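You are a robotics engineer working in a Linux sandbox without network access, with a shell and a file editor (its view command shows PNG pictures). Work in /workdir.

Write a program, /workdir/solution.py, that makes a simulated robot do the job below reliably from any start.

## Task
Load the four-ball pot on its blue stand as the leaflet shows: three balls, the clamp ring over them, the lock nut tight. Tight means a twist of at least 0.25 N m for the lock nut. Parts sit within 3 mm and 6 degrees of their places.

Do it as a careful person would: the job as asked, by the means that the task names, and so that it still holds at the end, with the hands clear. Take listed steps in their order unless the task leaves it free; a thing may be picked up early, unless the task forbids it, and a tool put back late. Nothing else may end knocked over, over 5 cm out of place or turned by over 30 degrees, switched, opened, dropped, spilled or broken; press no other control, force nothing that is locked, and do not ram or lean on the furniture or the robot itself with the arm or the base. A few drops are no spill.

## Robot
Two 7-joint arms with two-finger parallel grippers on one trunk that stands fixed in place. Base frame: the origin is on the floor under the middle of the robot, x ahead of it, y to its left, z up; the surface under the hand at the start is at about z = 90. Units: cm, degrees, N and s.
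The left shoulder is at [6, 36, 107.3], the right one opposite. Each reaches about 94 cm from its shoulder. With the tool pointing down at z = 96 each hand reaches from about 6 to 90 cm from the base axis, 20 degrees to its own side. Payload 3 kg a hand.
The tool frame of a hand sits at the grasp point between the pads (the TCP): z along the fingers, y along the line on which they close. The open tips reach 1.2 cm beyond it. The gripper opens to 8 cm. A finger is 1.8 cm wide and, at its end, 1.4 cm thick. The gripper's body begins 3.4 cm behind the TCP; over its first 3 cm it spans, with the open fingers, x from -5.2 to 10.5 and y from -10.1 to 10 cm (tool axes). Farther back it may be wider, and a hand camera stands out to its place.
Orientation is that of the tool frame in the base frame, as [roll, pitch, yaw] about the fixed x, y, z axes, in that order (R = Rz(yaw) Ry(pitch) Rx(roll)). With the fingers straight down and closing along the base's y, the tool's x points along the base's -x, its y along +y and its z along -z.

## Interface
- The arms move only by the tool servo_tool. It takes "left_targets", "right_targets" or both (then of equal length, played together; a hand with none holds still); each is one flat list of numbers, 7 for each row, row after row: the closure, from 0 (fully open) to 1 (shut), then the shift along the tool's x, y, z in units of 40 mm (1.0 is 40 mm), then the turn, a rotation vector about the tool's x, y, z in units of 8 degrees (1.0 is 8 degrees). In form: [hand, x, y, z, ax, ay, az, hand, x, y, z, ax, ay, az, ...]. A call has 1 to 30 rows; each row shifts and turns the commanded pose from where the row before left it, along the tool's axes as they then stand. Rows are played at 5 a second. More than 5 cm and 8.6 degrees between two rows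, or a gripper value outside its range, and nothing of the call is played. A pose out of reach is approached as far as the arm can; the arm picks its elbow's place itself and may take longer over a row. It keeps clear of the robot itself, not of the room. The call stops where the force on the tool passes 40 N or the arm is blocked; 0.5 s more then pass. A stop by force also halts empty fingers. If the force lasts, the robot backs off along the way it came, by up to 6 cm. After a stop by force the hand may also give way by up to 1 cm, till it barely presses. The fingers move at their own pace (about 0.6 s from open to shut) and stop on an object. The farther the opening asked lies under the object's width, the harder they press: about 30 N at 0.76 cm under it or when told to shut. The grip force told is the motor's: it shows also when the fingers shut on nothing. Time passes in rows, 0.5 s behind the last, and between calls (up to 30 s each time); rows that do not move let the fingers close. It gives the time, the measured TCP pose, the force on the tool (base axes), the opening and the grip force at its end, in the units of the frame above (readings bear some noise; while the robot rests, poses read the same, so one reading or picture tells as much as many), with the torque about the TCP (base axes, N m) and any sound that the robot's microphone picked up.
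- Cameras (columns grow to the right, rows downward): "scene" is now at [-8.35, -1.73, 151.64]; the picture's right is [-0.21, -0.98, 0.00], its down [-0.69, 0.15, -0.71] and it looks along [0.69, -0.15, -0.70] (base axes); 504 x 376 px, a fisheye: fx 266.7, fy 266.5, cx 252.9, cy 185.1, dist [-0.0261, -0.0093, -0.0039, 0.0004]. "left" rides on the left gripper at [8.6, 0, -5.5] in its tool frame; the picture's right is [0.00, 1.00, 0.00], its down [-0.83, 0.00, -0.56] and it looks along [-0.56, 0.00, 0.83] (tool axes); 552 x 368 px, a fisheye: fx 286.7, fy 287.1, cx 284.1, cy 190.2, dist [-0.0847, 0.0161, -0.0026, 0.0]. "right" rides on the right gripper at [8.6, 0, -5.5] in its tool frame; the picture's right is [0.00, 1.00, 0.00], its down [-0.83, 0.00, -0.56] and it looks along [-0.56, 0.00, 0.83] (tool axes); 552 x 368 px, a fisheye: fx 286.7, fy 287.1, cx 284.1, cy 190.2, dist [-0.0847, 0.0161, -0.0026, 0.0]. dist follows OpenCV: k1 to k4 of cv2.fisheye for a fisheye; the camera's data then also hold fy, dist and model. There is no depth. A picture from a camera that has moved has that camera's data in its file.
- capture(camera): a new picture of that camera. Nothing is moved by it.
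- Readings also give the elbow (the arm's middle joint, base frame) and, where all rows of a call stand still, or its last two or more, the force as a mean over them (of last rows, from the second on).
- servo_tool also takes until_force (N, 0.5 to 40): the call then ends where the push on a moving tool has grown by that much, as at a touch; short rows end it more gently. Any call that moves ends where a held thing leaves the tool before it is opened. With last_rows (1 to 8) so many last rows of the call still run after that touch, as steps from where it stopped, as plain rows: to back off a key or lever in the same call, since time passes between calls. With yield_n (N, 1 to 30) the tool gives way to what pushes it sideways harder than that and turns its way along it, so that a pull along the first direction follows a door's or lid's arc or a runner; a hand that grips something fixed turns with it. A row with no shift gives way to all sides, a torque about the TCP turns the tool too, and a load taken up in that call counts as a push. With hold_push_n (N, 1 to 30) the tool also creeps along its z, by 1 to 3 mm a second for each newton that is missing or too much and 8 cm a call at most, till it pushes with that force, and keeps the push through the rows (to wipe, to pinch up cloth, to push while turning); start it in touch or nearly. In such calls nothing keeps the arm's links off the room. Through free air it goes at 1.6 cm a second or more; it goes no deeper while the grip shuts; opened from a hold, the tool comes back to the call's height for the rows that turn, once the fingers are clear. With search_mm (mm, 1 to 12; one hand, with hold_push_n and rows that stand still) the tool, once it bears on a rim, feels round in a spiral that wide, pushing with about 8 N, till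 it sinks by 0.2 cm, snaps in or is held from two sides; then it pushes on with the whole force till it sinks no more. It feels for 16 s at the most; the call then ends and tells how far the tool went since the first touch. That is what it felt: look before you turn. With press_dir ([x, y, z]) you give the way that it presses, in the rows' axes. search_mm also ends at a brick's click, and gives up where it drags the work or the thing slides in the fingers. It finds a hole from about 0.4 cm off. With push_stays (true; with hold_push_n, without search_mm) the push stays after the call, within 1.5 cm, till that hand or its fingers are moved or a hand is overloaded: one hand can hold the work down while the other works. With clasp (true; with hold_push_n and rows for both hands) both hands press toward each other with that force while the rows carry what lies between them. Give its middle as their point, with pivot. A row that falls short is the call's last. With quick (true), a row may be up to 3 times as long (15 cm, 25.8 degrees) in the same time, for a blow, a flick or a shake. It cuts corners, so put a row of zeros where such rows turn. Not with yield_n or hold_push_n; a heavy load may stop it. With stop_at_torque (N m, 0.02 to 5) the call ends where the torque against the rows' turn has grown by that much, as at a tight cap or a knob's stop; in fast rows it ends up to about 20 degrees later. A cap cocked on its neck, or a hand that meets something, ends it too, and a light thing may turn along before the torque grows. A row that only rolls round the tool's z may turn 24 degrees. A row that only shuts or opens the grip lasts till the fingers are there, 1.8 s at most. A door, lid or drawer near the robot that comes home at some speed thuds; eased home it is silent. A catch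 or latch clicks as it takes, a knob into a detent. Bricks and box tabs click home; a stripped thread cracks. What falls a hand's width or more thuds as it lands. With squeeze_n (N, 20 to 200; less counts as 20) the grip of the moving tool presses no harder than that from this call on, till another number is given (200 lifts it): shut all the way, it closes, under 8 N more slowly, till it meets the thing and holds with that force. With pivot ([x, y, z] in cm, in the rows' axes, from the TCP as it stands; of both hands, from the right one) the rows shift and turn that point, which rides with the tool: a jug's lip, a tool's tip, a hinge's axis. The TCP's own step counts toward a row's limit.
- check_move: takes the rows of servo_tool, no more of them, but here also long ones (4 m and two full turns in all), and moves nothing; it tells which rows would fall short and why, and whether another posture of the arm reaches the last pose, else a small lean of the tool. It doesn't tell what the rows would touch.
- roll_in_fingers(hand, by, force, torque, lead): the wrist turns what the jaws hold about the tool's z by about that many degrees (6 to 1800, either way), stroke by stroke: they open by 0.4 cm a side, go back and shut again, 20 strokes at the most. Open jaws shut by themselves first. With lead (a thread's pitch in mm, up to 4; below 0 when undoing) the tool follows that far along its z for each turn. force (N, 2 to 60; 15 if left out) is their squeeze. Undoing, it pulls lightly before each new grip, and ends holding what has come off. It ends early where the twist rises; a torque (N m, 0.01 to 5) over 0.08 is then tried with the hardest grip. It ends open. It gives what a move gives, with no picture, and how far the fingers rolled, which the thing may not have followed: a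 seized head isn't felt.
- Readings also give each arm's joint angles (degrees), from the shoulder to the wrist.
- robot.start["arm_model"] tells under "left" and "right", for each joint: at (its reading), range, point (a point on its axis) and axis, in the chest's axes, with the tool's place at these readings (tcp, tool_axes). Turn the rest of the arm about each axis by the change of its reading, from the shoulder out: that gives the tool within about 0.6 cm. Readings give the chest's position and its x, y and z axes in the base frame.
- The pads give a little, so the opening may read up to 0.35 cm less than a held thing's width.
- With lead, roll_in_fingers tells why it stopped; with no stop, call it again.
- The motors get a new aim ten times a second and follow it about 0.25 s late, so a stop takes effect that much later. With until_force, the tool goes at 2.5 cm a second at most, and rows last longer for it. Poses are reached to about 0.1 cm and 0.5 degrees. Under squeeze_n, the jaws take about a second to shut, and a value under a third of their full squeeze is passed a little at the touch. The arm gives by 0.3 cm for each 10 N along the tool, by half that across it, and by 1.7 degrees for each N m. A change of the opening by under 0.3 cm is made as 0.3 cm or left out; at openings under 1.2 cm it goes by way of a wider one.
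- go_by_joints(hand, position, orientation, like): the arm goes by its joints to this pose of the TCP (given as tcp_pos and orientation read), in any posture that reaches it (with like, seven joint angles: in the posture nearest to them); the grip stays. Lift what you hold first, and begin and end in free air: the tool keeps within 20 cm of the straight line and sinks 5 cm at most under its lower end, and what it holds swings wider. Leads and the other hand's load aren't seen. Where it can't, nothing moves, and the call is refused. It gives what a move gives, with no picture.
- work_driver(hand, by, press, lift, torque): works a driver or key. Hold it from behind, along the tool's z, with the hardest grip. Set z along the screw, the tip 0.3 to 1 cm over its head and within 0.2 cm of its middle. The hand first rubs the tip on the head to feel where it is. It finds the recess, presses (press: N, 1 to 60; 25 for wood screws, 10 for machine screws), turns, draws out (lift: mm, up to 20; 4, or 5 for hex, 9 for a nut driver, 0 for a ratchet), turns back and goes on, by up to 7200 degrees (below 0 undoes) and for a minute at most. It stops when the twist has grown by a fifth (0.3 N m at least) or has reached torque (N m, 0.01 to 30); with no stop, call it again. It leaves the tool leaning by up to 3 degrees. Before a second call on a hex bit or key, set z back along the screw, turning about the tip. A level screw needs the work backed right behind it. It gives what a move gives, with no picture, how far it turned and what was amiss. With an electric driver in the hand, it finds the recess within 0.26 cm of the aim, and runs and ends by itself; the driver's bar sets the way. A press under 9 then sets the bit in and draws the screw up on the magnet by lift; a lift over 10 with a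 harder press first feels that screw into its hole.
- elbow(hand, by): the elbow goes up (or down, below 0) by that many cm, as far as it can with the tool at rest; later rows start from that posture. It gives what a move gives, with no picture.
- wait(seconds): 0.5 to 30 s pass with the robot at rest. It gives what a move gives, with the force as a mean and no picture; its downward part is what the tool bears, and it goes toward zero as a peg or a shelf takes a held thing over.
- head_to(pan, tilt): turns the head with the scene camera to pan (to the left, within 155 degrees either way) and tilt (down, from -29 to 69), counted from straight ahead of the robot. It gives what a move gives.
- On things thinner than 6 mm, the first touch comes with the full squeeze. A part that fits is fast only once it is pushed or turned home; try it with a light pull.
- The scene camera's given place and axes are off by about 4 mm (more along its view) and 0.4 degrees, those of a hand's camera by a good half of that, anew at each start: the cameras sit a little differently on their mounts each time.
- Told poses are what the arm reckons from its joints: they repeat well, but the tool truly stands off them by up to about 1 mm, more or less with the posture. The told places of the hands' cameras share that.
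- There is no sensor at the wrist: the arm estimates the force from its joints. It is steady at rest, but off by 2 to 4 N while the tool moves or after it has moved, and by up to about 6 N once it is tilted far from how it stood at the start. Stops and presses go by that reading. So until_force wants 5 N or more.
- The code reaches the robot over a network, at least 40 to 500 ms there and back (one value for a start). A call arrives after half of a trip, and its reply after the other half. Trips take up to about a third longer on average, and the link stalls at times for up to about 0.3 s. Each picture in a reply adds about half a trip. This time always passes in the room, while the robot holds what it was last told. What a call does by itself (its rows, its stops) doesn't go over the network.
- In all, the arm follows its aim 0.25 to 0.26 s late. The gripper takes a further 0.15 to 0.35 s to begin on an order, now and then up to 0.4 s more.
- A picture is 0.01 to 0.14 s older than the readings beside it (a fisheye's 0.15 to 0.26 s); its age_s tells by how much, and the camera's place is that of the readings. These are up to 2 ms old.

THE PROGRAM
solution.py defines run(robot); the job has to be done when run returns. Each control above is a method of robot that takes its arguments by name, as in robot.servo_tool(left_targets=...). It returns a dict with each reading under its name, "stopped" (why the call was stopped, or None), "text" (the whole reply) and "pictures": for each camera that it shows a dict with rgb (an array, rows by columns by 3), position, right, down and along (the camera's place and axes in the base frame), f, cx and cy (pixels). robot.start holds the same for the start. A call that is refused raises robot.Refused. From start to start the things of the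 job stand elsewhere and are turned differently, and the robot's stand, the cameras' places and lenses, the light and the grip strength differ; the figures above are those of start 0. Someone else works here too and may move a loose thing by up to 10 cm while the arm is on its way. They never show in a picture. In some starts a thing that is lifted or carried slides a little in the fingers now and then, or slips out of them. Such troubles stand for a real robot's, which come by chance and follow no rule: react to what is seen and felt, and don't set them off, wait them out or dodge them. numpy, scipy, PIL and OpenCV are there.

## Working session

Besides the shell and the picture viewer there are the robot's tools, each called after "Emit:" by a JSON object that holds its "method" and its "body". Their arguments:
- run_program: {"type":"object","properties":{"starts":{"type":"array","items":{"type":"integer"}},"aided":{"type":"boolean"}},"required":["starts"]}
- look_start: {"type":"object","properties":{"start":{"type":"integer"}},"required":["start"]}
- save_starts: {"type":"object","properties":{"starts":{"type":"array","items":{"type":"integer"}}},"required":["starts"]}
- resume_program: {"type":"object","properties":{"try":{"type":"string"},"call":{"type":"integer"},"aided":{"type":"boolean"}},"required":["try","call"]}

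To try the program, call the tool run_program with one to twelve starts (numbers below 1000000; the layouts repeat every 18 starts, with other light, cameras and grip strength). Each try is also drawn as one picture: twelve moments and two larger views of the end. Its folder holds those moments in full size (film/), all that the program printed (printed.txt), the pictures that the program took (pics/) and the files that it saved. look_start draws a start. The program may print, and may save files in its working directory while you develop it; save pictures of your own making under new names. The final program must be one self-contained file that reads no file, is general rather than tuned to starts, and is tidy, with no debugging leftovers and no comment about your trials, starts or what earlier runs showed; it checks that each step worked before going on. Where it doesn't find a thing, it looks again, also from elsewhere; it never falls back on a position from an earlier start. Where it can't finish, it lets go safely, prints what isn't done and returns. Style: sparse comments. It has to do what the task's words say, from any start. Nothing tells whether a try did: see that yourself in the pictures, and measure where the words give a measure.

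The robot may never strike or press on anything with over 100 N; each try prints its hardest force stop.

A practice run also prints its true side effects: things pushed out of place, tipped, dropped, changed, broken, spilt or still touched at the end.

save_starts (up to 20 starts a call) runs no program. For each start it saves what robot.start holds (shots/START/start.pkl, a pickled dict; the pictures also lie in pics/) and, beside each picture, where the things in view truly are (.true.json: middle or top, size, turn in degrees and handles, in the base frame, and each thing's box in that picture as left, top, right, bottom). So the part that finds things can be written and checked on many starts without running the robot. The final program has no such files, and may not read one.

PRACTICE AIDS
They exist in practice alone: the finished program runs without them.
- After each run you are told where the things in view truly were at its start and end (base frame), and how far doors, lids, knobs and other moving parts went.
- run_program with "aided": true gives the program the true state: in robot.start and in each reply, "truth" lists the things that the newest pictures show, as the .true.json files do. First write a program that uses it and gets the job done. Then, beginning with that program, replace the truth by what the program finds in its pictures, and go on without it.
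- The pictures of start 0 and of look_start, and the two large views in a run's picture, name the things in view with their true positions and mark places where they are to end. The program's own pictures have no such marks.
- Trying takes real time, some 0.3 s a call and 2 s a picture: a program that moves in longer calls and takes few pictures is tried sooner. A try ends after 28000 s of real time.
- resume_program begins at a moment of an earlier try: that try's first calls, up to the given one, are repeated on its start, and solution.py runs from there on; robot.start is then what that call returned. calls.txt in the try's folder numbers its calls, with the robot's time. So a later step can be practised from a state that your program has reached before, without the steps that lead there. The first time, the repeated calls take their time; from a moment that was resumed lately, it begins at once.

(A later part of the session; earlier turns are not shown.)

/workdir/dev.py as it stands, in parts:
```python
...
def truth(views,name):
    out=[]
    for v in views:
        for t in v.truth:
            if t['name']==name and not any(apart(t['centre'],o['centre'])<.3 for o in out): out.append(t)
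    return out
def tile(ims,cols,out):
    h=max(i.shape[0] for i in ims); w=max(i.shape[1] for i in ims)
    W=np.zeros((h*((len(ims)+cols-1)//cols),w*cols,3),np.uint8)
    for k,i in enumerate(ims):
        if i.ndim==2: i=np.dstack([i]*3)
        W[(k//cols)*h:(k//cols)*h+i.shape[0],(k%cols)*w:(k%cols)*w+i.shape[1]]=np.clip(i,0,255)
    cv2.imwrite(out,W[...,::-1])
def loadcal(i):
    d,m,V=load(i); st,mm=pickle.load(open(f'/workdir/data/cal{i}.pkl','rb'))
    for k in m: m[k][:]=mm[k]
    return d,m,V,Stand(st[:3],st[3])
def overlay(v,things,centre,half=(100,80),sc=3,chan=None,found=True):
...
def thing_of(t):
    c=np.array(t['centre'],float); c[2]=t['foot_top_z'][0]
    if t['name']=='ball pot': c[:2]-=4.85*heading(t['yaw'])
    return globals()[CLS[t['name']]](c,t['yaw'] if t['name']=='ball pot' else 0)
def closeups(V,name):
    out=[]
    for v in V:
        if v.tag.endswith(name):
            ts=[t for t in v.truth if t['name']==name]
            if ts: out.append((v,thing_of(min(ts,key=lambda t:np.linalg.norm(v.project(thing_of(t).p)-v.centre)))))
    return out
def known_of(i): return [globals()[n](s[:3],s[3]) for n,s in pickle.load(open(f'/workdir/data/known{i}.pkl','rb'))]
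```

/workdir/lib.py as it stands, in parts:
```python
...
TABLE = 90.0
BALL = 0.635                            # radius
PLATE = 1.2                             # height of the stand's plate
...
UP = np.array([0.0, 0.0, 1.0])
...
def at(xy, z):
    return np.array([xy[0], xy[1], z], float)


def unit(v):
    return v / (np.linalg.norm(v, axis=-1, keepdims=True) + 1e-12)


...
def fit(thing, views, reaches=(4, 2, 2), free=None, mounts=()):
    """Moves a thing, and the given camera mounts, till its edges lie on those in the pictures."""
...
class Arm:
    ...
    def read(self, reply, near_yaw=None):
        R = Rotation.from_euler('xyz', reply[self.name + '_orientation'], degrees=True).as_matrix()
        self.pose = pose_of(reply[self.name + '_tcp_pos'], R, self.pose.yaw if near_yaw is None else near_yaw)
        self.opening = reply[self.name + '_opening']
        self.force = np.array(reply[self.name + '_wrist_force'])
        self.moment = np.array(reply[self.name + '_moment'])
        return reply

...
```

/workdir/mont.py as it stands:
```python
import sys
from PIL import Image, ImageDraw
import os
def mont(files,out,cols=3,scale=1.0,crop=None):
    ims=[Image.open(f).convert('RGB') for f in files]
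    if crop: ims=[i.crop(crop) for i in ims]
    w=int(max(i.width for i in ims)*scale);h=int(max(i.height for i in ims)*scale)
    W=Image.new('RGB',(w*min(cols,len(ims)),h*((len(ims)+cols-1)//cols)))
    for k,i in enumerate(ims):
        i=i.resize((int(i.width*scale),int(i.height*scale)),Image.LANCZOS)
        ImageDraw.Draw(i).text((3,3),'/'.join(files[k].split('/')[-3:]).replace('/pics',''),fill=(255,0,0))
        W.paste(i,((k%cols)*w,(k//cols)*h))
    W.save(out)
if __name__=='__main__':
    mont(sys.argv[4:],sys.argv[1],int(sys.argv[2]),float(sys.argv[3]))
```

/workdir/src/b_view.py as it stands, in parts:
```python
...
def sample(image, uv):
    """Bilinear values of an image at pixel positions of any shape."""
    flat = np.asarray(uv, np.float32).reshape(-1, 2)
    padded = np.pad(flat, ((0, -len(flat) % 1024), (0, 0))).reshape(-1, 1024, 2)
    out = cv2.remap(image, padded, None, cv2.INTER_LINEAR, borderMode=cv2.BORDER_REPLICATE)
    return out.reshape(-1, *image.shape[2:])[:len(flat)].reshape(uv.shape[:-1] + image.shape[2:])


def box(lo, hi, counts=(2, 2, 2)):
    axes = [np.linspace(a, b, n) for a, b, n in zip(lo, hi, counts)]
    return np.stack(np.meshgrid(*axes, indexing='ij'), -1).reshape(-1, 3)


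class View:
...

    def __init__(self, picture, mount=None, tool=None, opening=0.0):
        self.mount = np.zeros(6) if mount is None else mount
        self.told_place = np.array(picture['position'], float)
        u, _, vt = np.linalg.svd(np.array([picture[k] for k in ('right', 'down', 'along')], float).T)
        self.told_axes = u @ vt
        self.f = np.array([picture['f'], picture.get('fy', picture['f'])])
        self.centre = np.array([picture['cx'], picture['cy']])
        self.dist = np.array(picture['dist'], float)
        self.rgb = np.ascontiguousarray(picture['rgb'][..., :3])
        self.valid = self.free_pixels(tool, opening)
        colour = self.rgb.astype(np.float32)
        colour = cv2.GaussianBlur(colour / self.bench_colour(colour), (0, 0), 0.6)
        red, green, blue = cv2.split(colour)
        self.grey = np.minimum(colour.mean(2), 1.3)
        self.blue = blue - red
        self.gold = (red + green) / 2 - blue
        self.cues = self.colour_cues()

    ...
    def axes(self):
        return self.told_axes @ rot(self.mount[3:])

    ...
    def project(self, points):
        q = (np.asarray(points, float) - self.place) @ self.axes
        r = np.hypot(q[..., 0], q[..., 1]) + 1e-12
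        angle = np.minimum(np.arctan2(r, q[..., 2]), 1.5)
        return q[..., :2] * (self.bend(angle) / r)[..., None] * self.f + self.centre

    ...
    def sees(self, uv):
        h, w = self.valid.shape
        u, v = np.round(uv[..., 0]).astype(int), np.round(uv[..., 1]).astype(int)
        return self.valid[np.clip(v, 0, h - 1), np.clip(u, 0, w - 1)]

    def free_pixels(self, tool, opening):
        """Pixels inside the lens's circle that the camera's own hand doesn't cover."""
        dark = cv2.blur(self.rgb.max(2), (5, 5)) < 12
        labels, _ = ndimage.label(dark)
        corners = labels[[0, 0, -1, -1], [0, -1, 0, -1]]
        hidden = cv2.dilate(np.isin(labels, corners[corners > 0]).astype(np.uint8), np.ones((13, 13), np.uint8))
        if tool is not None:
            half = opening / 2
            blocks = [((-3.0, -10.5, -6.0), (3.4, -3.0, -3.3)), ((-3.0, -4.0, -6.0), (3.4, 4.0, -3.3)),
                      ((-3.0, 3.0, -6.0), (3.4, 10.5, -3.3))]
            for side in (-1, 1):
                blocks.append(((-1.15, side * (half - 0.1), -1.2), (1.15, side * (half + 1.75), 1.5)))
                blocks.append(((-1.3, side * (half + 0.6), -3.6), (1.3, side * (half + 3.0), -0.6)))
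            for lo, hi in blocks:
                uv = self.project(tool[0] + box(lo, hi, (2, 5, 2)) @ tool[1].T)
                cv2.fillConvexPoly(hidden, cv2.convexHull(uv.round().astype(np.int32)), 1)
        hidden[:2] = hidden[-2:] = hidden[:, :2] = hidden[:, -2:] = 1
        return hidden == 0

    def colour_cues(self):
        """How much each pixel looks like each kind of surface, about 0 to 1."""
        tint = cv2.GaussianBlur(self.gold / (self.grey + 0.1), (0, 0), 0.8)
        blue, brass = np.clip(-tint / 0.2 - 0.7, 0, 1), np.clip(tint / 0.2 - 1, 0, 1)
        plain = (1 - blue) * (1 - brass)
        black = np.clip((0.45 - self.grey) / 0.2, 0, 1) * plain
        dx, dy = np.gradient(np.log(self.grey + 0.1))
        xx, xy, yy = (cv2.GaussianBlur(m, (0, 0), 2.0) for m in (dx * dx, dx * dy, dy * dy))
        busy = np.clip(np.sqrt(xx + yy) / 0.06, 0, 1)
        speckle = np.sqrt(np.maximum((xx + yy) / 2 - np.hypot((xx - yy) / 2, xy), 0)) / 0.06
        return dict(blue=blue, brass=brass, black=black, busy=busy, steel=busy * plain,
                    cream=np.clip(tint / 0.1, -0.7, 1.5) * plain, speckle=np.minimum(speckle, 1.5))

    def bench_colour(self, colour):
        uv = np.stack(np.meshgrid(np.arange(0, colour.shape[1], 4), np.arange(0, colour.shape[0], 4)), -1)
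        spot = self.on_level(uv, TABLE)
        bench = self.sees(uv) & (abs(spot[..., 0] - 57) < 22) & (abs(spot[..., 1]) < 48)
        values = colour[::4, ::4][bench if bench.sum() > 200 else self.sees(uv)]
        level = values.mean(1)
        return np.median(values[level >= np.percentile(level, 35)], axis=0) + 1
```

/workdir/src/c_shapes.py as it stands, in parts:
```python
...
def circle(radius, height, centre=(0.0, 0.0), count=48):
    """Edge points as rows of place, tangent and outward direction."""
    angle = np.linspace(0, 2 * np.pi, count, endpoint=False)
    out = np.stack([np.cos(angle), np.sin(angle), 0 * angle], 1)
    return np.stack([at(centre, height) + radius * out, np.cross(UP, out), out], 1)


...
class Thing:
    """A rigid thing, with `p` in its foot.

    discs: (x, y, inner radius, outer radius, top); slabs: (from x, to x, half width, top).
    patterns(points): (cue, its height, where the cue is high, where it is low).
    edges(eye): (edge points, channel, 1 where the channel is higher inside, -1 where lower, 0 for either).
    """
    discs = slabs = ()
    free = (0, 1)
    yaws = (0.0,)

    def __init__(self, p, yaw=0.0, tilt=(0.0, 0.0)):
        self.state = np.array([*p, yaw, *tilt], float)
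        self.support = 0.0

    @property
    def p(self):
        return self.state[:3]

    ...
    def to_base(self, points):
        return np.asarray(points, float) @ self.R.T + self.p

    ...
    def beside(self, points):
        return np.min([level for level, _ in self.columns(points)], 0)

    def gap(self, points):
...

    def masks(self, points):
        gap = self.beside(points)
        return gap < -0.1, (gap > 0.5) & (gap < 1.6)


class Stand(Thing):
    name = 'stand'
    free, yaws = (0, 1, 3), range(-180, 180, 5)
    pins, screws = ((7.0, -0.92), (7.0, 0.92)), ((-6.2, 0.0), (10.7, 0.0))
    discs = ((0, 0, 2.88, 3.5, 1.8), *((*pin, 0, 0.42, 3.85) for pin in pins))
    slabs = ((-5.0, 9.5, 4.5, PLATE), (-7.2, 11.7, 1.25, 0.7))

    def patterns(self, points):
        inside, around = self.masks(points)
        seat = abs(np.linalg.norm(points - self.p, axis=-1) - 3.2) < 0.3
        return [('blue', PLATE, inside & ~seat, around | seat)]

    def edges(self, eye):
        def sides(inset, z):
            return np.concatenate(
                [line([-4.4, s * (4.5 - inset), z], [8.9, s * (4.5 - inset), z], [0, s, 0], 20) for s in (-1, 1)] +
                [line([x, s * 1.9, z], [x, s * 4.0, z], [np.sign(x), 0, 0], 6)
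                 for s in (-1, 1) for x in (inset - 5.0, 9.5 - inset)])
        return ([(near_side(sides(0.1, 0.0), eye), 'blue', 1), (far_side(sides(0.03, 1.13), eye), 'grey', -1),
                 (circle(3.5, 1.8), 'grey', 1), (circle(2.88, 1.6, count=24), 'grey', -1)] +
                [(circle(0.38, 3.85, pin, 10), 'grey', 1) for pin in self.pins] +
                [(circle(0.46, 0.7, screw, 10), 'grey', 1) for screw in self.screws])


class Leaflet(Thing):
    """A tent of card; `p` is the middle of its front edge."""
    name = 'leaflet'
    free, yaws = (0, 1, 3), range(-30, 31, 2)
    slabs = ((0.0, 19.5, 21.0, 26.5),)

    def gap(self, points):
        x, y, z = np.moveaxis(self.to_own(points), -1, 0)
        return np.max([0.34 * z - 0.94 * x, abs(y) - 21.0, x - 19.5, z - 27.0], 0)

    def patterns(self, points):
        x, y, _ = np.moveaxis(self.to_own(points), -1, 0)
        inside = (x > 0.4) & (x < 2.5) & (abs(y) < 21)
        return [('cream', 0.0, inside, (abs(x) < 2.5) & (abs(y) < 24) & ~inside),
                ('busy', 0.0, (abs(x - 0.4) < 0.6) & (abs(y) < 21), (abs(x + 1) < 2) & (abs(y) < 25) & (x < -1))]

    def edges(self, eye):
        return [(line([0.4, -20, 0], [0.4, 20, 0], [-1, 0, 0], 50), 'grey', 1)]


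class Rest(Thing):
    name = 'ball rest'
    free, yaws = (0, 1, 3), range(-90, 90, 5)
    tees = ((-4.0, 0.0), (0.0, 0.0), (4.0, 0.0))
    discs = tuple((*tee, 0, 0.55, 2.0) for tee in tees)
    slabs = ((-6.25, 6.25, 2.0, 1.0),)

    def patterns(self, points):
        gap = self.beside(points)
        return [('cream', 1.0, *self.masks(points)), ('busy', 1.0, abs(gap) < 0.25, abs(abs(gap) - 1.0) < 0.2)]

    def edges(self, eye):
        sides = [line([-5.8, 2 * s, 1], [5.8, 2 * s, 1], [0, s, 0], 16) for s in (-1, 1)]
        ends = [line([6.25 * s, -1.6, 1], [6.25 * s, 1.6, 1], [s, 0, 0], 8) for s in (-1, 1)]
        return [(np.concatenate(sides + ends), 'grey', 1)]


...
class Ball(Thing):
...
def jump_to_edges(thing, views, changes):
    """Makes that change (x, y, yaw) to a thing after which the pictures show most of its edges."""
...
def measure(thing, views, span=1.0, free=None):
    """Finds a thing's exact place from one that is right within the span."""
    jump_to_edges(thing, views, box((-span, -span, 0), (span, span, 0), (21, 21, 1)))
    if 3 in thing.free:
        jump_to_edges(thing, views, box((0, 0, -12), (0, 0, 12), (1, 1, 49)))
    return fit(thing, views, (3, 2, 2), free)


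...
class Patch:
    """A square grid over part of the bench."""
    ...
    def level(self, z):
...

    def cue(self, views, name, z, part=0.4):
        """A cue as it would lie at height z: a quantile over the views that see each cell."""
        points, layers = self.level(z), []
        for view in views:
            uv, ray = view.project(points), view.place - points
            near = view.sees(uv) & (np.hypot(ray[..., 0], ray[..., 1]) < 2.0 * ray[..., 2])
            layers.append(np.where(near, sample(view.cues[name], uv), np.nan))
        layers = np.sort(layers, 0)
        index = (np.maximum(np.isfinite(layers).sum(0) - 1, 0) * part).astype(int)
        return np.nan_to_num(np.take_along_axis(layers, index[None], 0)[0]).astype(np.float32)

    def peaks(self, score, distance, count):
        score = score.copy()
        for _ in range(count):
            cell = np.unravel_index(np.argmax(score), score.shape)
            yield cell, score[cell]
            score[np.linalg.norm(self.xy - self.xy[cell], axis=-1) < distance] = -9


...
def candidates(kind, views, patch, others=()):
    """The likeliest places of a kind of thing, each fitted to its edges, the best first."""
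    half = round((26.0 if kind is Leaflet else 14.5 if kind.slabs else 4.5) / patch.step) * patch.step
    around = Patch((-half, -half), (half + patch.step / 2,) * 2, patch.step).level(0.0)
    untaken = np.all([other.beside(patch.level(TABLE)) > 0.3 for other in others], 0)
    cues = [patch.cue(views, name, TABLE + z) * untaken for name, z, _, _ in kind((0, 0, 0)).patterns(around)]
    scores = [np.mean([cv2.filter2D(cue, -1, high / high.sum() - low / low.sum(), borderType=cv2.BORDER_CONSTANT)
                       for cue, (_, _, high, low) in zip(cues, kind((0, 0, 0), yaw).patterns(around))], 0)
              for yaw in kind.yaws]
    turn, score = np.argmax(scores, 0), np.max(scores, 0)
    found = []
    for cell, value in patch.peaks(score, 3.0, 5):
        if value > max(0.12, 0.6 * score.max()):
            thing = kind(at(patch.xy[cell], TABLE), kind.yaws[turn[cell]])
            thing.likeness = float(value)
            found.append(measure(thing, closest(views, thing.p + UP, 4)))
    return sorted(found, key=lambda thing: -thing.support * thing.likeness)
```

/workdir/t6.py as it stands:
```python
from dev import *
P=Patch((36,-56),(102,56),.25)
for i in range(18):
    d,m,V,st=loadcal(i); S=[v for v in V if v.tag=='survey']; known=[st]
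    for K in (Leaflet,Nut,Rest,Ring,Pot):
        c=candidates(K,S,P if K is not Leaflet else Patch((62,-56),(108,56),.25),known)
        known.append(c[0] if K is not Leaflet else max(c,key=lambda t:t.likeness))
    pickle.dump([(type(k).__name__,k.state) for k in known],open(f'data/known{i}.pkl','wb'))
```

View /workdir/v/a.png

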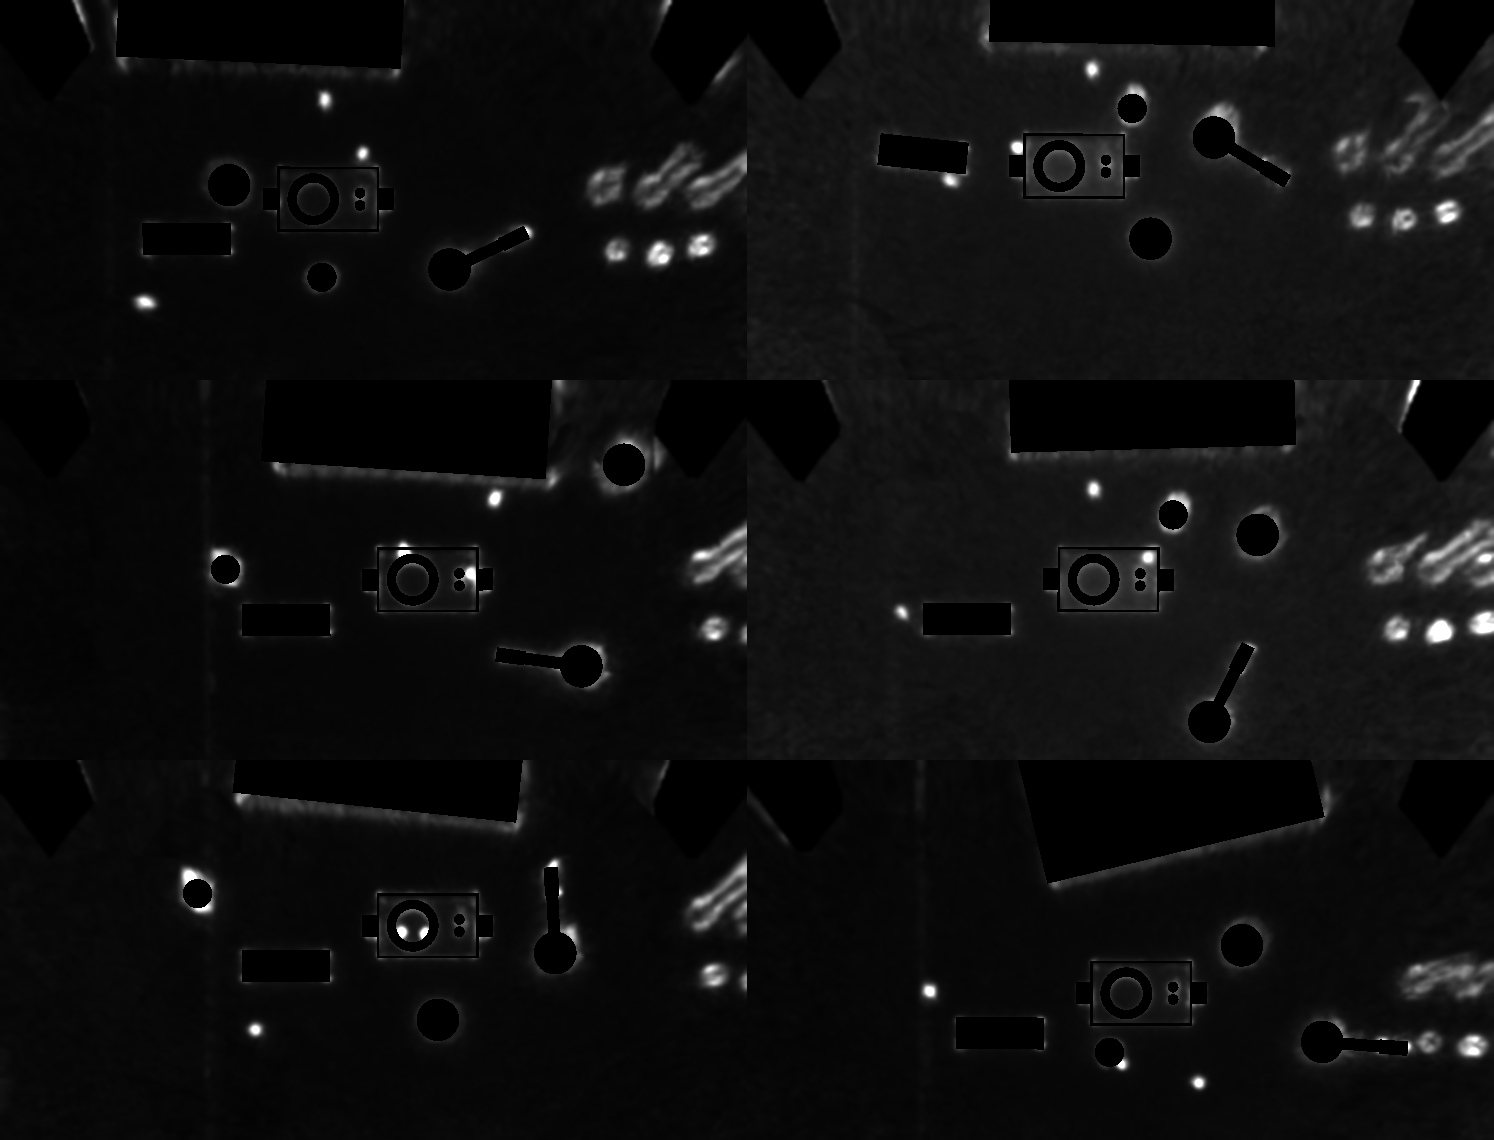

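```bash
cd /workdir; python3 - <<'E'
s=open('src/b_view.py').read()
a=s.index("        dx, dy = np.gradient"); b=s.index("    def bench_colour")
s=s[:a]+'''        busy = self.texture()[0]
        return dict(blue=blue, brass=brass, black=black, busy=busy, steel=busy * plain,
                    cream=np.clip(tint / 0.1, -0.7, 1.5) * plain)

    def texture(self, shown=1.0):
        """Edges of any kind, and speckle: edges in all directions at once, as on a chrome ball."""
        dx, dy = np.array(np.gradient(np.log(self.grey + 0.1))) * shown / 0.06
        xx, xy, yy = (cv2.GaussianBlur(m.astype(np.float32), (0, 0), 2.0) for m in (dx * dx, dx * dy, dy * dy))
        least = np.maximum((xx + yy) / 2 - np.hypot((xx - yy) / 2, xy), 0)
        return np.minimum(np.sqrt(xx + yy), 1.0), np.minimum(np.sqrt(least), 2.0)

    def uncovered(self, hulls, margin=2):
        """Pixels that show none of the given convex solids."""
        covered = np.zeros(self.valid.shape, np.uint8)
        for points in hulls:
            points = points[(points - self.place) @ self.axes[:, 2] > 1.0]
            if len(points):
                cv2.fillConvexPoly(covered, cv2.convexHull(self.project(points).round().astype(np.int32)), 1)
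        return cv2.dilate(covered, np.ones((2 * margin + 1,) * 2, np.uint8)) == 0

'''+s[b:]
a=s.index("        if tool is not None:"); b=s.index("    def colour_cues")
s=s[:a]+'''        hidden[:2] = hidden[-2:] = hidden[:, :2] = hidden[:, -2:] = 1
        half = opening / 2
        blocks = [((-3.0, y0, -6.0), (3.4, y1, -3.3)) for y0, y1 in ((-10.5, -3.0), (-4.0, 4.0), (3.0, 10.5))]
        for side in (-1, 1):
            blocks.append(((-1.05, side * (half - 0.05), -1.2), (1.05, side * (half + 1.7), 1.4)))
            blocks.append(((-1.3, side * (half + 0.6), -3.6), (1.3, side * (half + 3.0), -0.6)))
        return (hidden == 0) & self.uncovered([tool[0] + box(lo, hi, (2, 5, 2)) @ tool[1].T for lo, hi in blocks], 0)

'''+s[b:]
s=s.replace("def __init__(self, picture, mount=None, tool=None, opening=0.0):\n        self.mount = np.zeros(6) if mount is None else mount","def __init__(self, picture, mount, tool, opening):\n        self.mount = mount")
s=s.replace("        self.valid = self.free_pixels(tool, opening)\n","        self.valid = self.free_pixels(tool, opening)\n")
s=s.replace("np.zeros(self.valid.shape, np.uint8)","np.zeros(self.rgb.shape[:2], np.uint8)")
s=s.replace("        self.cues = self.colour_cues()","        self.vivid = np.clip(np.ptp(colour, axis=2) / (self.grey + 0.1) / 0.3 - 1, 0, 1)\n        self.cues = self.colour_cues()")
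open('src/b_view.py','w').write(s)
s=open('src/c_shapes.py').read()
s=s.replace('''    def masks(self, points):''','''    def hulls(self):
        """Convex solids that hide what lies behind them and can't carry a ball."""
        discs = [np.concatenate([circle(outer, z, (x, y), 16)[:, 0] for z in (0.0, top)])
                 for x, y, inner, outer, top in self.discs if not inner]
        slabs = [box((start, -half, 0.7), (end, half, top), (4, 2, 2)) for start, end, half, top in self.slabs]
        return [self.to_base(points) for points in discs + ([] if self.deck else slabs)]

    def masks(self, points):''')
s=s.replace("    discs = slabs = ()\n","    discs = slabs = ()\n    deck = 0.0\n")
s=s.replace("    name = 'stand'\n","    name, deck = 'stand', PLATE\n").replace("    name = 'ball rest'\n","    name, deck = 'ball rest', 1.0\n")
s=s.replace('''    free, yaws = (0, 1, 3), range(-30, 31, 2)
    slabs = ((0.0, 19.5, 21.0, 26.5),)
''','''    free, yaws = (0, 3), range(-30, 31, 2)
    slabs = ((-0.3, 19.5, 23.5, 26.5),)

    def hulls(self):
        return [self.to_base([[x, y + dy, z] for x, z in ((-0.3, 0), (4.5, 13), (9.5, 26.5), (19.5, 0)) for dy in (0, 6)])
                for y in np.arange(-24, 24, 6)]
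''')
s=s.replace("[0.34 * z - 0.94 * x, abs(y) - 21.0, x - 19.5, z - 27.0]","[0.34 * z - 0.94 * (x + 0.5), abs(y) - 23.5, x - 19.5, z - 27.0]")
a=s.index("    def cue(self"); b=s.index("    def peaks")
s=s[:a]+'''    def merge(self, views, images, z, part=0.4):
        """Images as they would lie at height z: a quantile over the views that see each cell."""
        points, layers = self.level(z), [np.full(self.xy.shape[:2], np.nan)]
        for view, image in zip(views, images):
            uv, ray = view.project(points), view.place - points
            near = view.sees(uv) & (np.hypot(ray[..., 0], ray[..., 1]) < 2.0 * ray[..., 2])
            layers.append(np.where(near, sample(image.astype(np.float32), uv), np.nan))
        layers = np.sort(layers, 0)
        index = (np.maximum(np.isfinite(layers).sum(0) - 1, 0) * part).astype(int)
        return np.nan_to_num(np.take_along_axis(layers, index[None], 0)[0]).astype(np.float32)

    def ring_mean(self, image, inner, outer):
        cells = int(outer / self.step)
        r = np.hypot(*np.mgrid[-cells:cells + 1, -cells:cells + 1]) * self.step
        kernel = (r >= inner) & (r <= outer)
        return cv2.filter2D(image, -1, kernel / kernel.sum())

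'''+s[b:]
s=s.replace('''    cues = [patch.cue(views, name, TABLE + z) * untaken for name, z, _, _ in kind((0, 0, 0)).patterns(around)]''','''    cues = [patch.merge(views, [view.cues[name] for view in views], TABLE + z) * untaken
            for name, z, _, _ in kind((0, 0, 0)).patterns(around)]''')
s=s.replace('''    jump_to_edges(thing, views, box((-span, -span, 0), (span, span, 0), (21, 21, 1)))''','''    sideways = span if 1 in thing.free else 0.0
    jump_to_edges(thing, views, box((-span, -sideways, 0), (span, sideways, 0), (21, 21, 1)))''')
s=s.replace("    return sorted(found, key=lambda thing: -thing.support * thing.likeness)\n","    return sorted(found, key=lambda thing: -thing.likeness * min(thing.support, 0.55))\n")
s+='''

def find_balls(views, patch, things, count=6):
    """Balls on the bench or on a flat thing, the likeliest first."""
    hulls = [hull for thing in things for hull in thing.hulls()]
    shown = [view.uncovered(hulls) & view.valid for view in views]
    speckle = [np.where(s, view.texture(s)[1], np.nan) for view, s in zip(views, shown)]
    decks = [thing for thing in things if thing.deck]
    bare = np.all([thing.beside(patch.level(TABLE)) > 0.7 for thing in things], 0)
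    vivid = patch.merge(views, [np.where(s, view.vivid, np.nan) for view, s in zip(views, shown)], TABLE + 0.5, 0.25)
    best, floor = np.zeros((2, *patch.xy.shape[:2]))
    for deck in [None] + decks:
        z = TABLE + (deck.deck if deck else 0.0)
        centres = patch.level(z + BALL)
        room = np.all([thing.gap(centres) > 0.35 for thing in things], 0)
        if deck:
            room &= deck.gap(patch.level(z - 0.1)) < 0.05
        if room.any():
            cue = patch.merge(views, speckle, z + BALL + 0.15, 0.35)
            score = (patch.ring_mean(cue, 0, 0.45) - 1.5 * patch.ring_mean(cue, 1.1, 1.8)) * room
            floor[score > best] = z
            best = np.maximum(best, score)
    best -= 4 * patch.ring_mean(vivid * bare, 0, 1.8)
    balls = []
    for cell, value in patch.peaks(best, 1.1, count):
        if value > 0.15:
            balls.append(Ball(at(patch.xy[cell], floor[cell])))
            balls[-1].likeness = float(value)
    return balls
'''
open('src/c_shapes.py','w').write(s)
E
python3 t6.py
cat > t7.py <<'E'
from dev import *
P=Patch((38,-56),(95,56),.2)
for i in range(18):
    d,m,V,st=loadcal(i); S=[v for v in V if v.tag in eval(sys.argv[1])]; K=known_of(i)
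    T=[thing_of(t) for t in truth(S,'test ball')]; out=[]; t0=time.time()
    for b in find_balls(S,P,K):
        e=min(np.linalg.norm(b.p-t.p) for t in T)
        out.append('%.2f'%b.likeness+('*%.2f'%e if e<.8 else '(%.0f,%.0f)'%tuple(b.p[:2])))
    print(i,' '.join(out),'t%.1f'%(time.time()-t0))
E
python3 t7.py "('survey','cal')"; python3 t7.py "('survey',)"
```

```text
0 1.25*0.14 1.11*0.00 1.02*0.28 0.53(95,45) 0.52(91,-43) 0.51(92,-43) t1.4
1 0.99*0.10 0.91*0.28 0.89*0.00 0.47(84,-52) 0.33(57,22) 0.32(85,-52) t1.3
2 0.79*0.10 0.72*0.10 0.71*0.30 0.41(95,-44) 0.35(94,44) 0.32(92,44) t1.3
3 1.04*0.10 0.99*0.10 0.92*0.10 0.35(69,-49) 0.20(57,-56) 0.19(61,6) t1.3
4 1.10*0.00 0.76*0.22 0.54*0.10 0.30(73,23) 0.26(69,23) 0.25(73,-33) t1.3
5 1.32*0.14 1.19*0.00 0.92*0.10 0.41(69,-53) 0.36(57,11) 0.33(57,-54) t1.4
6 1.08*0.14 1.08*0.14 1.08*0.00 0.54(78,-54) 0.30(76,-56) 0.28(80,-6) t1.3
7 1.18*0.10 1.15*0.10 1.01*0.14 0.36(83,-46) 0.30(67,34) 0.26(57,26) t1.2
8 1.02*0.00 0.87*0.10 0.84*0.20 0.34(92,44) 0.30(95,45) 0.28(56,11) t1.3
9 1.45*0.14 1.20*0.46 1.08*0.28 0.55(70,-5) 0.53(69,-49) 0.33(57,6) t1.3
10 1.17*0.14 1.17*0.20 1.03*0.00 0.58(92,-44) 0.44(90,-43) 0.35(52,16) t1.1
11 0.96*0.10 0.89*0.30 0.77*0.00 0.31(88,43) 0.26(52,16) 0.26(64,-39) t1.1
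12 0.83(94,-44) 0.80(93,-44) 0.79*0.20 0.76*0.10 0.61*0.20 0.61(68,-55) t1.2
13 1.30*0.22 1.21*0.20 0.96*0.00 0.33(74,-49) 0.30(62,-56) 0.25(62,6) t1.3
14 1.03*0.20 1.02*0.24 0.98*0.10 0.32(56,11) 0.30(64,-45) 0.28(52,11) t1.3
15 1.31*0.22 1.13*0.00 1.12*0.14 0.32(64,-45) 0.27(52,12) 0.27(56,11) t1.1
16 0.90*0.10 0.87*0.22 0.83*0.00 0.52(68,-49) 0.38(56,-56) 0.31(68,-56) t1.3
17 1.17*0.20 1.16*0.00 1.09*0.10 0.44(57,16) 0.38(68,-54) 0.37(68,-39) t1.1
0 1.18*0.14 1.10*0.20 1.07*0.28 0.53(95,45) 0.52(91,-43) 0.51(92,-43) t0.8
1 1.07*0.10 0.91*0.28 0.88*0.00 0.47(84,-52) 0.32(85,-52) 0.32(70,-0) t0.7
2 0.78*0.10 0.71*0.10 0.71*0.30 0.41(95,-44) 0.35(94,44) 0.32(92,44) t0.8
3 1.05*0.10 1.01*0.22 0.95*0.10 0.35(69,-49) 0.25(70,-15) 0.23(61,-16) t0.8
4 0.85*0.20 0.67*0.41 0.45*0.46 0.31(69,24) 0.25(73,-33) 0.22(66,-1) t0.7
5 1.31*0.14 1.13*0.10 1.13*0.20 0.41(69,-53) 0.36(70,-10) 0.35(69,-10) t0.7
6 1.11*0.00 0.90*0.14 0.83*0.14 0.54(78,-54) 0.42(80,-6) 0.37(70,-20) t0.8
7 1.17*0.10 1.11*0.10 1.06*0.14 0.40(60,5) 0.36(83,-46) 0.28(70,5) t0.8
8 0.97*0.00 0.87*0.20 0.87*0.10 0.34(92,44) 0.30(95,45) 0.25(56,11) t0.7
9 1.39*0.14 1.05*0.28 0.98*0.46 0.53(69,-49) 0.49(70,-5) 0.42(61,-16) t0.8
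10 1.19*0.14 1.19*0.28 1.19*0.00 0.58(92,-44) 0.44(90,-43) 0.35(52,17) t0.7
11 1.01*0.22 0.91*0.30 0.72*0.20 0.31(88,43) 0.29(55,9) 0.26(64,-39) t0.8
12 0.84*0.36 0.83(94,-44) 0.82*0.20 0.80(93,-44) 0.61*0.20 0.61(68,-55) t0.7
13 1.24*0.10 1.09*0.20 0.96*0.00 0.50(65,-1) 0.40(75,-15) 0.38(75,-1) t0.7
14 1.09*0.00 0.98*0.37 0.98*0.10 0.31(56,-11) 0.31(64,-11) 0.30(65,4) t0.7
15 1.16*0.22 1.10*0.14 1.09*0.00 0.32(64,-45) 0.32(64,4) 0.28(52,12) t0.8
16 0.94*0.10 0.93*0.22 0.81*0.28 0.52(68,-49) 0.38(56,-56) 0.34(70,-16) t0.8
17 1.16*0.20 1.13*0.00 1.12*0.10 0.41(73,23) 0.39(61,-6) 0.38(68,-54) t0.8
```

```bash
cd /workdir; cat > t8.py <<'E'
from dev import *
rng=np.random.default_rng(0); R=[]; ims=[]
for i in range(18):
    d,m,V,st=loadcal(i); K=known_of(i)
    for v,t in closeups(V,'test ball'):
        if not v.tag.startswith('hover'): continue
        c=t.p[:2]+rng.uniform(-.4,.4,2); P=Patch(c-3,c+3,.1)
        bs=[b for b in find_balls([v],P,K,4)]
        b=min(bs,key=lambda b:np.linalg.norm(b.p-t.p)); p1=b.p.copy()
        f=unit((t.p-v.place)[:2]); F=np.array([f,[-f[1],f[0]]])
        fit(b,[v],(4,3,2)); p2=b.p.copy(); s=b.support
        R.append([*(F@(p1-t.p)[:2]),*(F@(p2-t.p)[:2]),b.likeness,s,p1[2]-t.p[2],bs.index(b),i,np.linalg.norm(t.p-v.place)])
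        k=np.linalg.norm(v.place-t.p); h=int(1.3/k*287)
        ims.append(cv2.resize(overlay(v,[b],t.p+[0,0,.63],(h,h),4,found=False),(140,140),interpolation=cv2.INTER_AREA))
R=np.array(R); np.set_printoptions(suppress=True,precision=2,linewidth=150)
print(R.mean(0),R.std(0),R.min(0),R.max(0),sep='\n'); print(R[(abs(R[:,:4]).max(1)>.3)|(R[:,7]>0)|(R[:,4]<.8)])
tile(ims,11,'v/a.png')
E
python3 t8.py
```

```text
[ 0.03  0.1   0.    0.06  1.25  0.57  0.02  0.    8.5  15.49]
[0.13 0.11 0.15 0.13 0.22 0.2  0.07 0.   5.19 1.81]
[-0.34 -0.11 -0.43 -0.16  0.71  0.21  0.    0.    0.   13.91]
[ 0.37  0.34  0.32  0.52  1.64  0.94  0.4   0.   17.   24.34]
[[-0.06 -0.03 -0.01 -0.08  0.71  0.6   0.    0.    2.   15.26]
 [-0.    0.13 -0.08  0.31  1.    0.35  0.    0.    2.   14.54]
 [-0.34  0.33  0.04  0.19  1.06  0.86  0.    0.    4.   24.34]
 [-0.01  0.31 -0.05  0.23  1.47  0.64  0.    0.    5.   14.97]
 [ 0.29  0.31  0.16  0.16  1.49  0.94  0.    0.    6.   22.56]
 [ 0.37  0.03  0.32 -0.06  1.39  0.68  0.    0.    8.   15.13]
 [-0.33  0.12 -0.27  0.14  1.43  0.53  0.    0.    9.   14.12]
 [ 0.    0.2  -0.22  0.5   1.21  0.21  0.    0.   13.   14.26]
 [-0.25  0.27 -0.43  0.    0.97  0.43  0.2   0.   14.   14.99]
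 [ 0.31  0.21  0.12  0.06  1.59  0.59  0.    0.   15.   15.03]
 [ 0.14  0.34  0.02  0.52  1.4   0.23  0.    0.   17.   14.3 ]]
```

View /workdir/v/a.png

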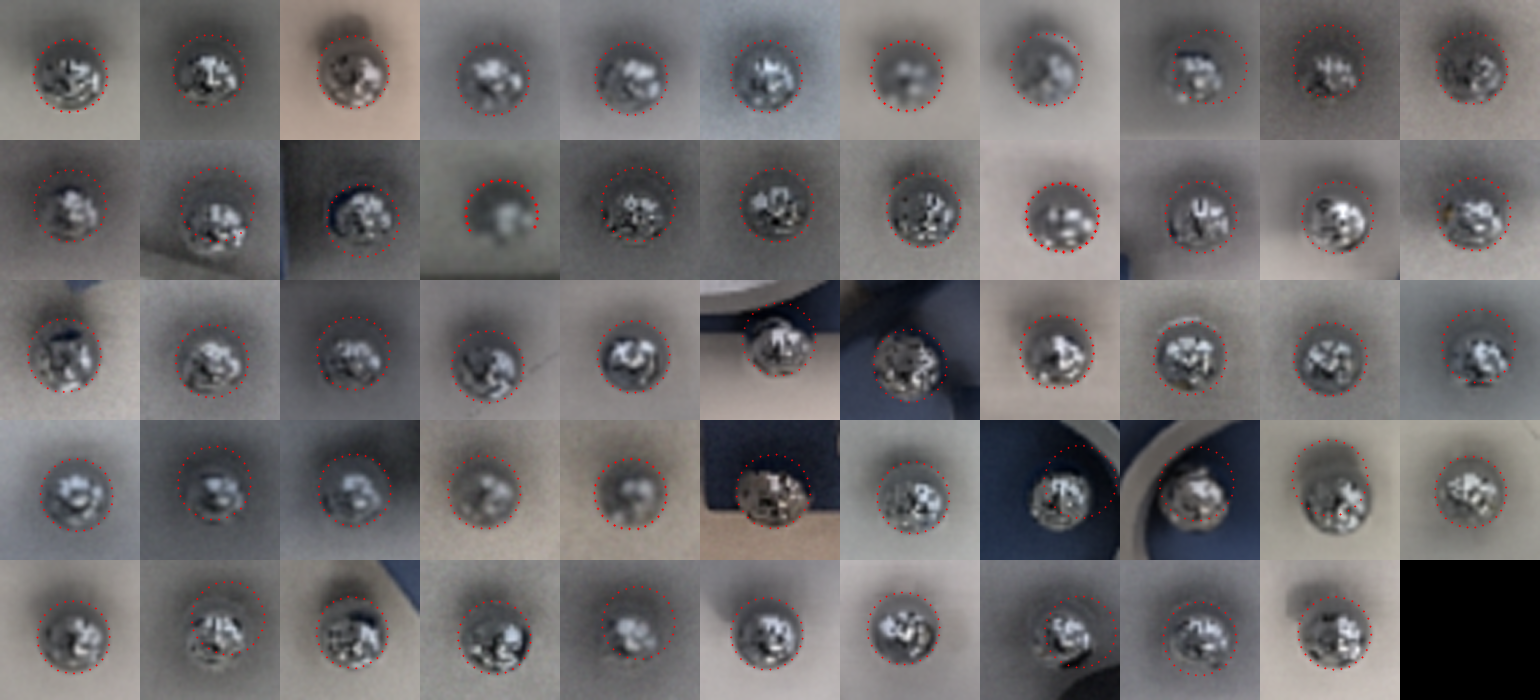

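```bash
cd /workdir; cat > t8.py <<'E'
from dev import *
def centre_ball(ball,views,span=.6,cap=.05,wr=.5,wo=.7,hz=0.,sg=.8):
    shifts=box((-span,-span,0),(span,span,0),(25,25,1))[:,None]; score=0
    for v in views:
        c=ball.p+BALL*UP; sight=unit(v.place-c); a=unit(np.cross(sight,[1,.3,0])); B=np.array([a,np.cross(sight,a),sight])
        q=box((-1.5,-1.5,0),(1.5,1.5,0),(25,25,1)); r=np.linalg.norm(q,axis=1); n=q.copy(); n[:,2]=np.sqrt(np.maximum(1-r*r,0)); n=n@B
        sky=(r<1)&((2*(n@sight)[:,None]*n-sight)[:,2]>hz); out=(r>1.15)&(r<1.5); low=(r<.9)&~sky
        lg=np.log(v.grey+.1); t=cv2.GaussianBlur(np.minimum(np.hypot(*np.gradient(lg))/cap,1),(0,0),sg)
        val=sample(t,v.project(c+BALL*q@B+shifts))
        s=val[:,sky].mean(1)-wo*val[:,out].mean(1)
        e=circle(1,0,count=32)[:,0]@B; k=np.linalg.norm(v.place-c)/287
        f=sample(lg,v.project(c+e*(BALL+k)+shifts))-sample(lg,v.project(c+e*(BALL-k)+shifts))
        s=s+wr*np.tanh(np.maximum(f,0)/.12).mean(1)
        score=score+s
    ball.state[:3]+=shifts[np.argmax(score),0]; return ball
rng=np.random.default_rng(0); C=[]
for i in range(18):
    d,m,V,st=loadcal(i)
    for v,t in closeups(V,'test ball'):
        if v.tag.startswith('hover'): C.append((i,v,t,rng.uniform(-.25,.25,2)))
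np.set_printoptions(suppress=True,precision=3,linewidth=150)
def run(show=False,**kw):
    R=[];ims=[]
    for i,v,t,o in C:
        b=centre_ball(Ball(t.p+at(o,0)),[v],**kw); f=unit((t.p-v.place)[:2]); F=np.array([f,[-f[1],f[0]]]); R.append(F@(b.p-t.p)[:2])
        if show:
            k=np.linalg.norm(v.place-t.p); h=int(1.3/k*287)
            ims.append(cv2.resize(overlay(v,[b],t.p+[0,0,.63],(h,h),4,found=False),(140,140),interpolation=cv2.INTER_AREA))
    R=np.array(R); print(kw,R.mean(0),R.std(0),abs(R).max(0))
    if show: tile(ims,11,'v/a.png')
run(True)
for kw in (dict(cap=.03),dict(cap=.1),dict(wr=0),dict(wr=.25),dict(wr=1),dict(wo=0),dict(wo=.3),dict(hz=-.3),dict(hz=.2),dict(cap=.1,wr=.25,wo=.3)): run(**kw)
E
python3 t8.py
```

```text
{} [0.087 0.041] [0.148 0.109] [0.552 0.32 ]
{'cap': 0.03} [0.067 0.027] [0.188 0.142] [0.552 0.392]
{'cap': 0.1} [0.066 0.051] [0.152 0.094] [0.504 0.312]
{'wr': 0} [0.154 0.056] [0.149 0.092] [0.552 0.301]
{'wr': 0.25} [0.108 0.053] [0.141 0.093] [0.552 0.32 ]
{'wr': 1} [0.061 0.058] [0.18 0.12] [0.504 0.434]
{'wo': 0} [0.011 0.048] [0.162 0.106] [0.365 0.343]
{'wo': 0.3} [0.055 0.063] [0.173 0.117] [0.504 0.441]
{'hz': -0.3} [0.092 0.041] [0.144 0.102] [0.552 0.32 ]
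{'hz': 0.2} [0.087 0.055] [0.163 0.11 ] [0.504 0.402]
{'cap': 0.1, 'wr': 0.25, 'wo': 0.3} [0.037 0.07 ] [0.135 0.101] [0.333 0.343]
```

View /workdir/v/a.png

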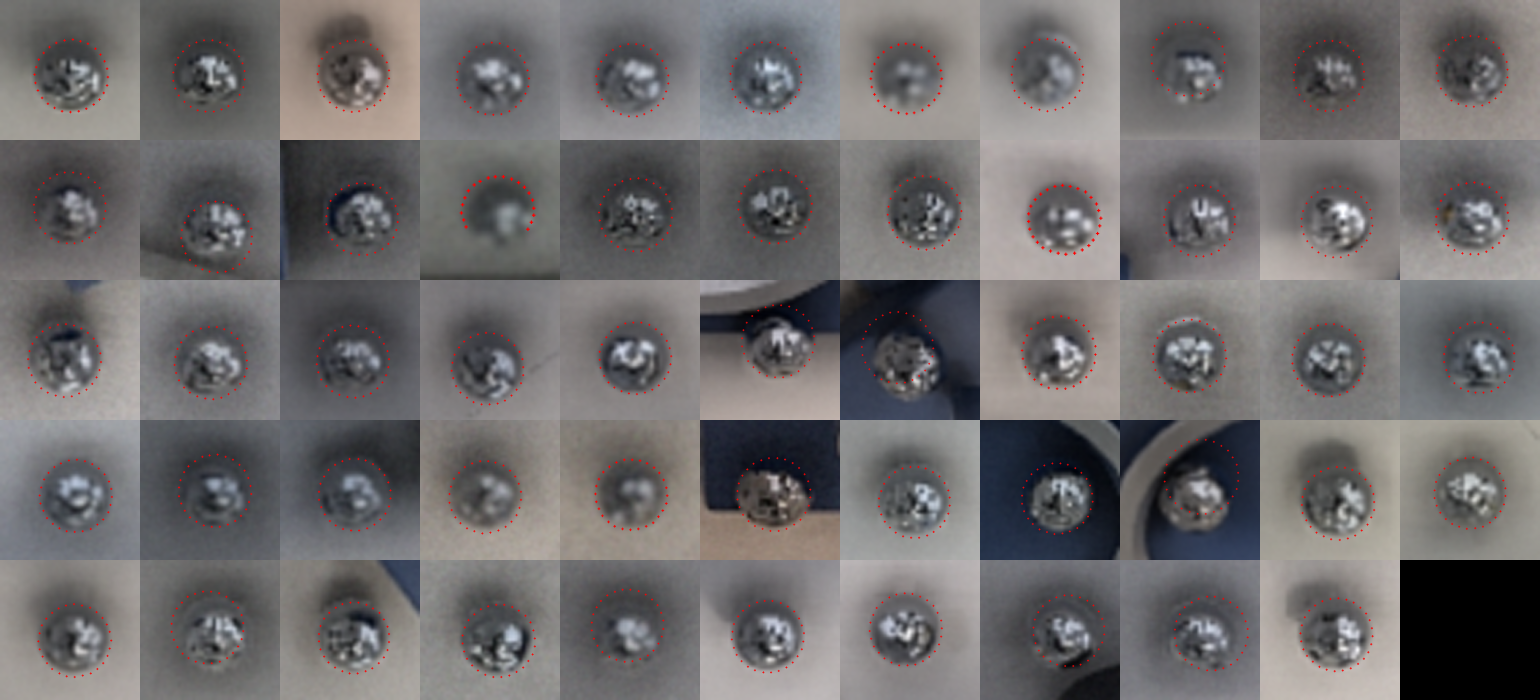

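```bash
cd /workdir; P=runs/006_start0/pics; python3 mont.py v/a.png 4 0.75 $P/{010,012,016,022,027,037,040,055,059,063,073,077,079,088,091,094}_right.png
```

```text
(no output)
```

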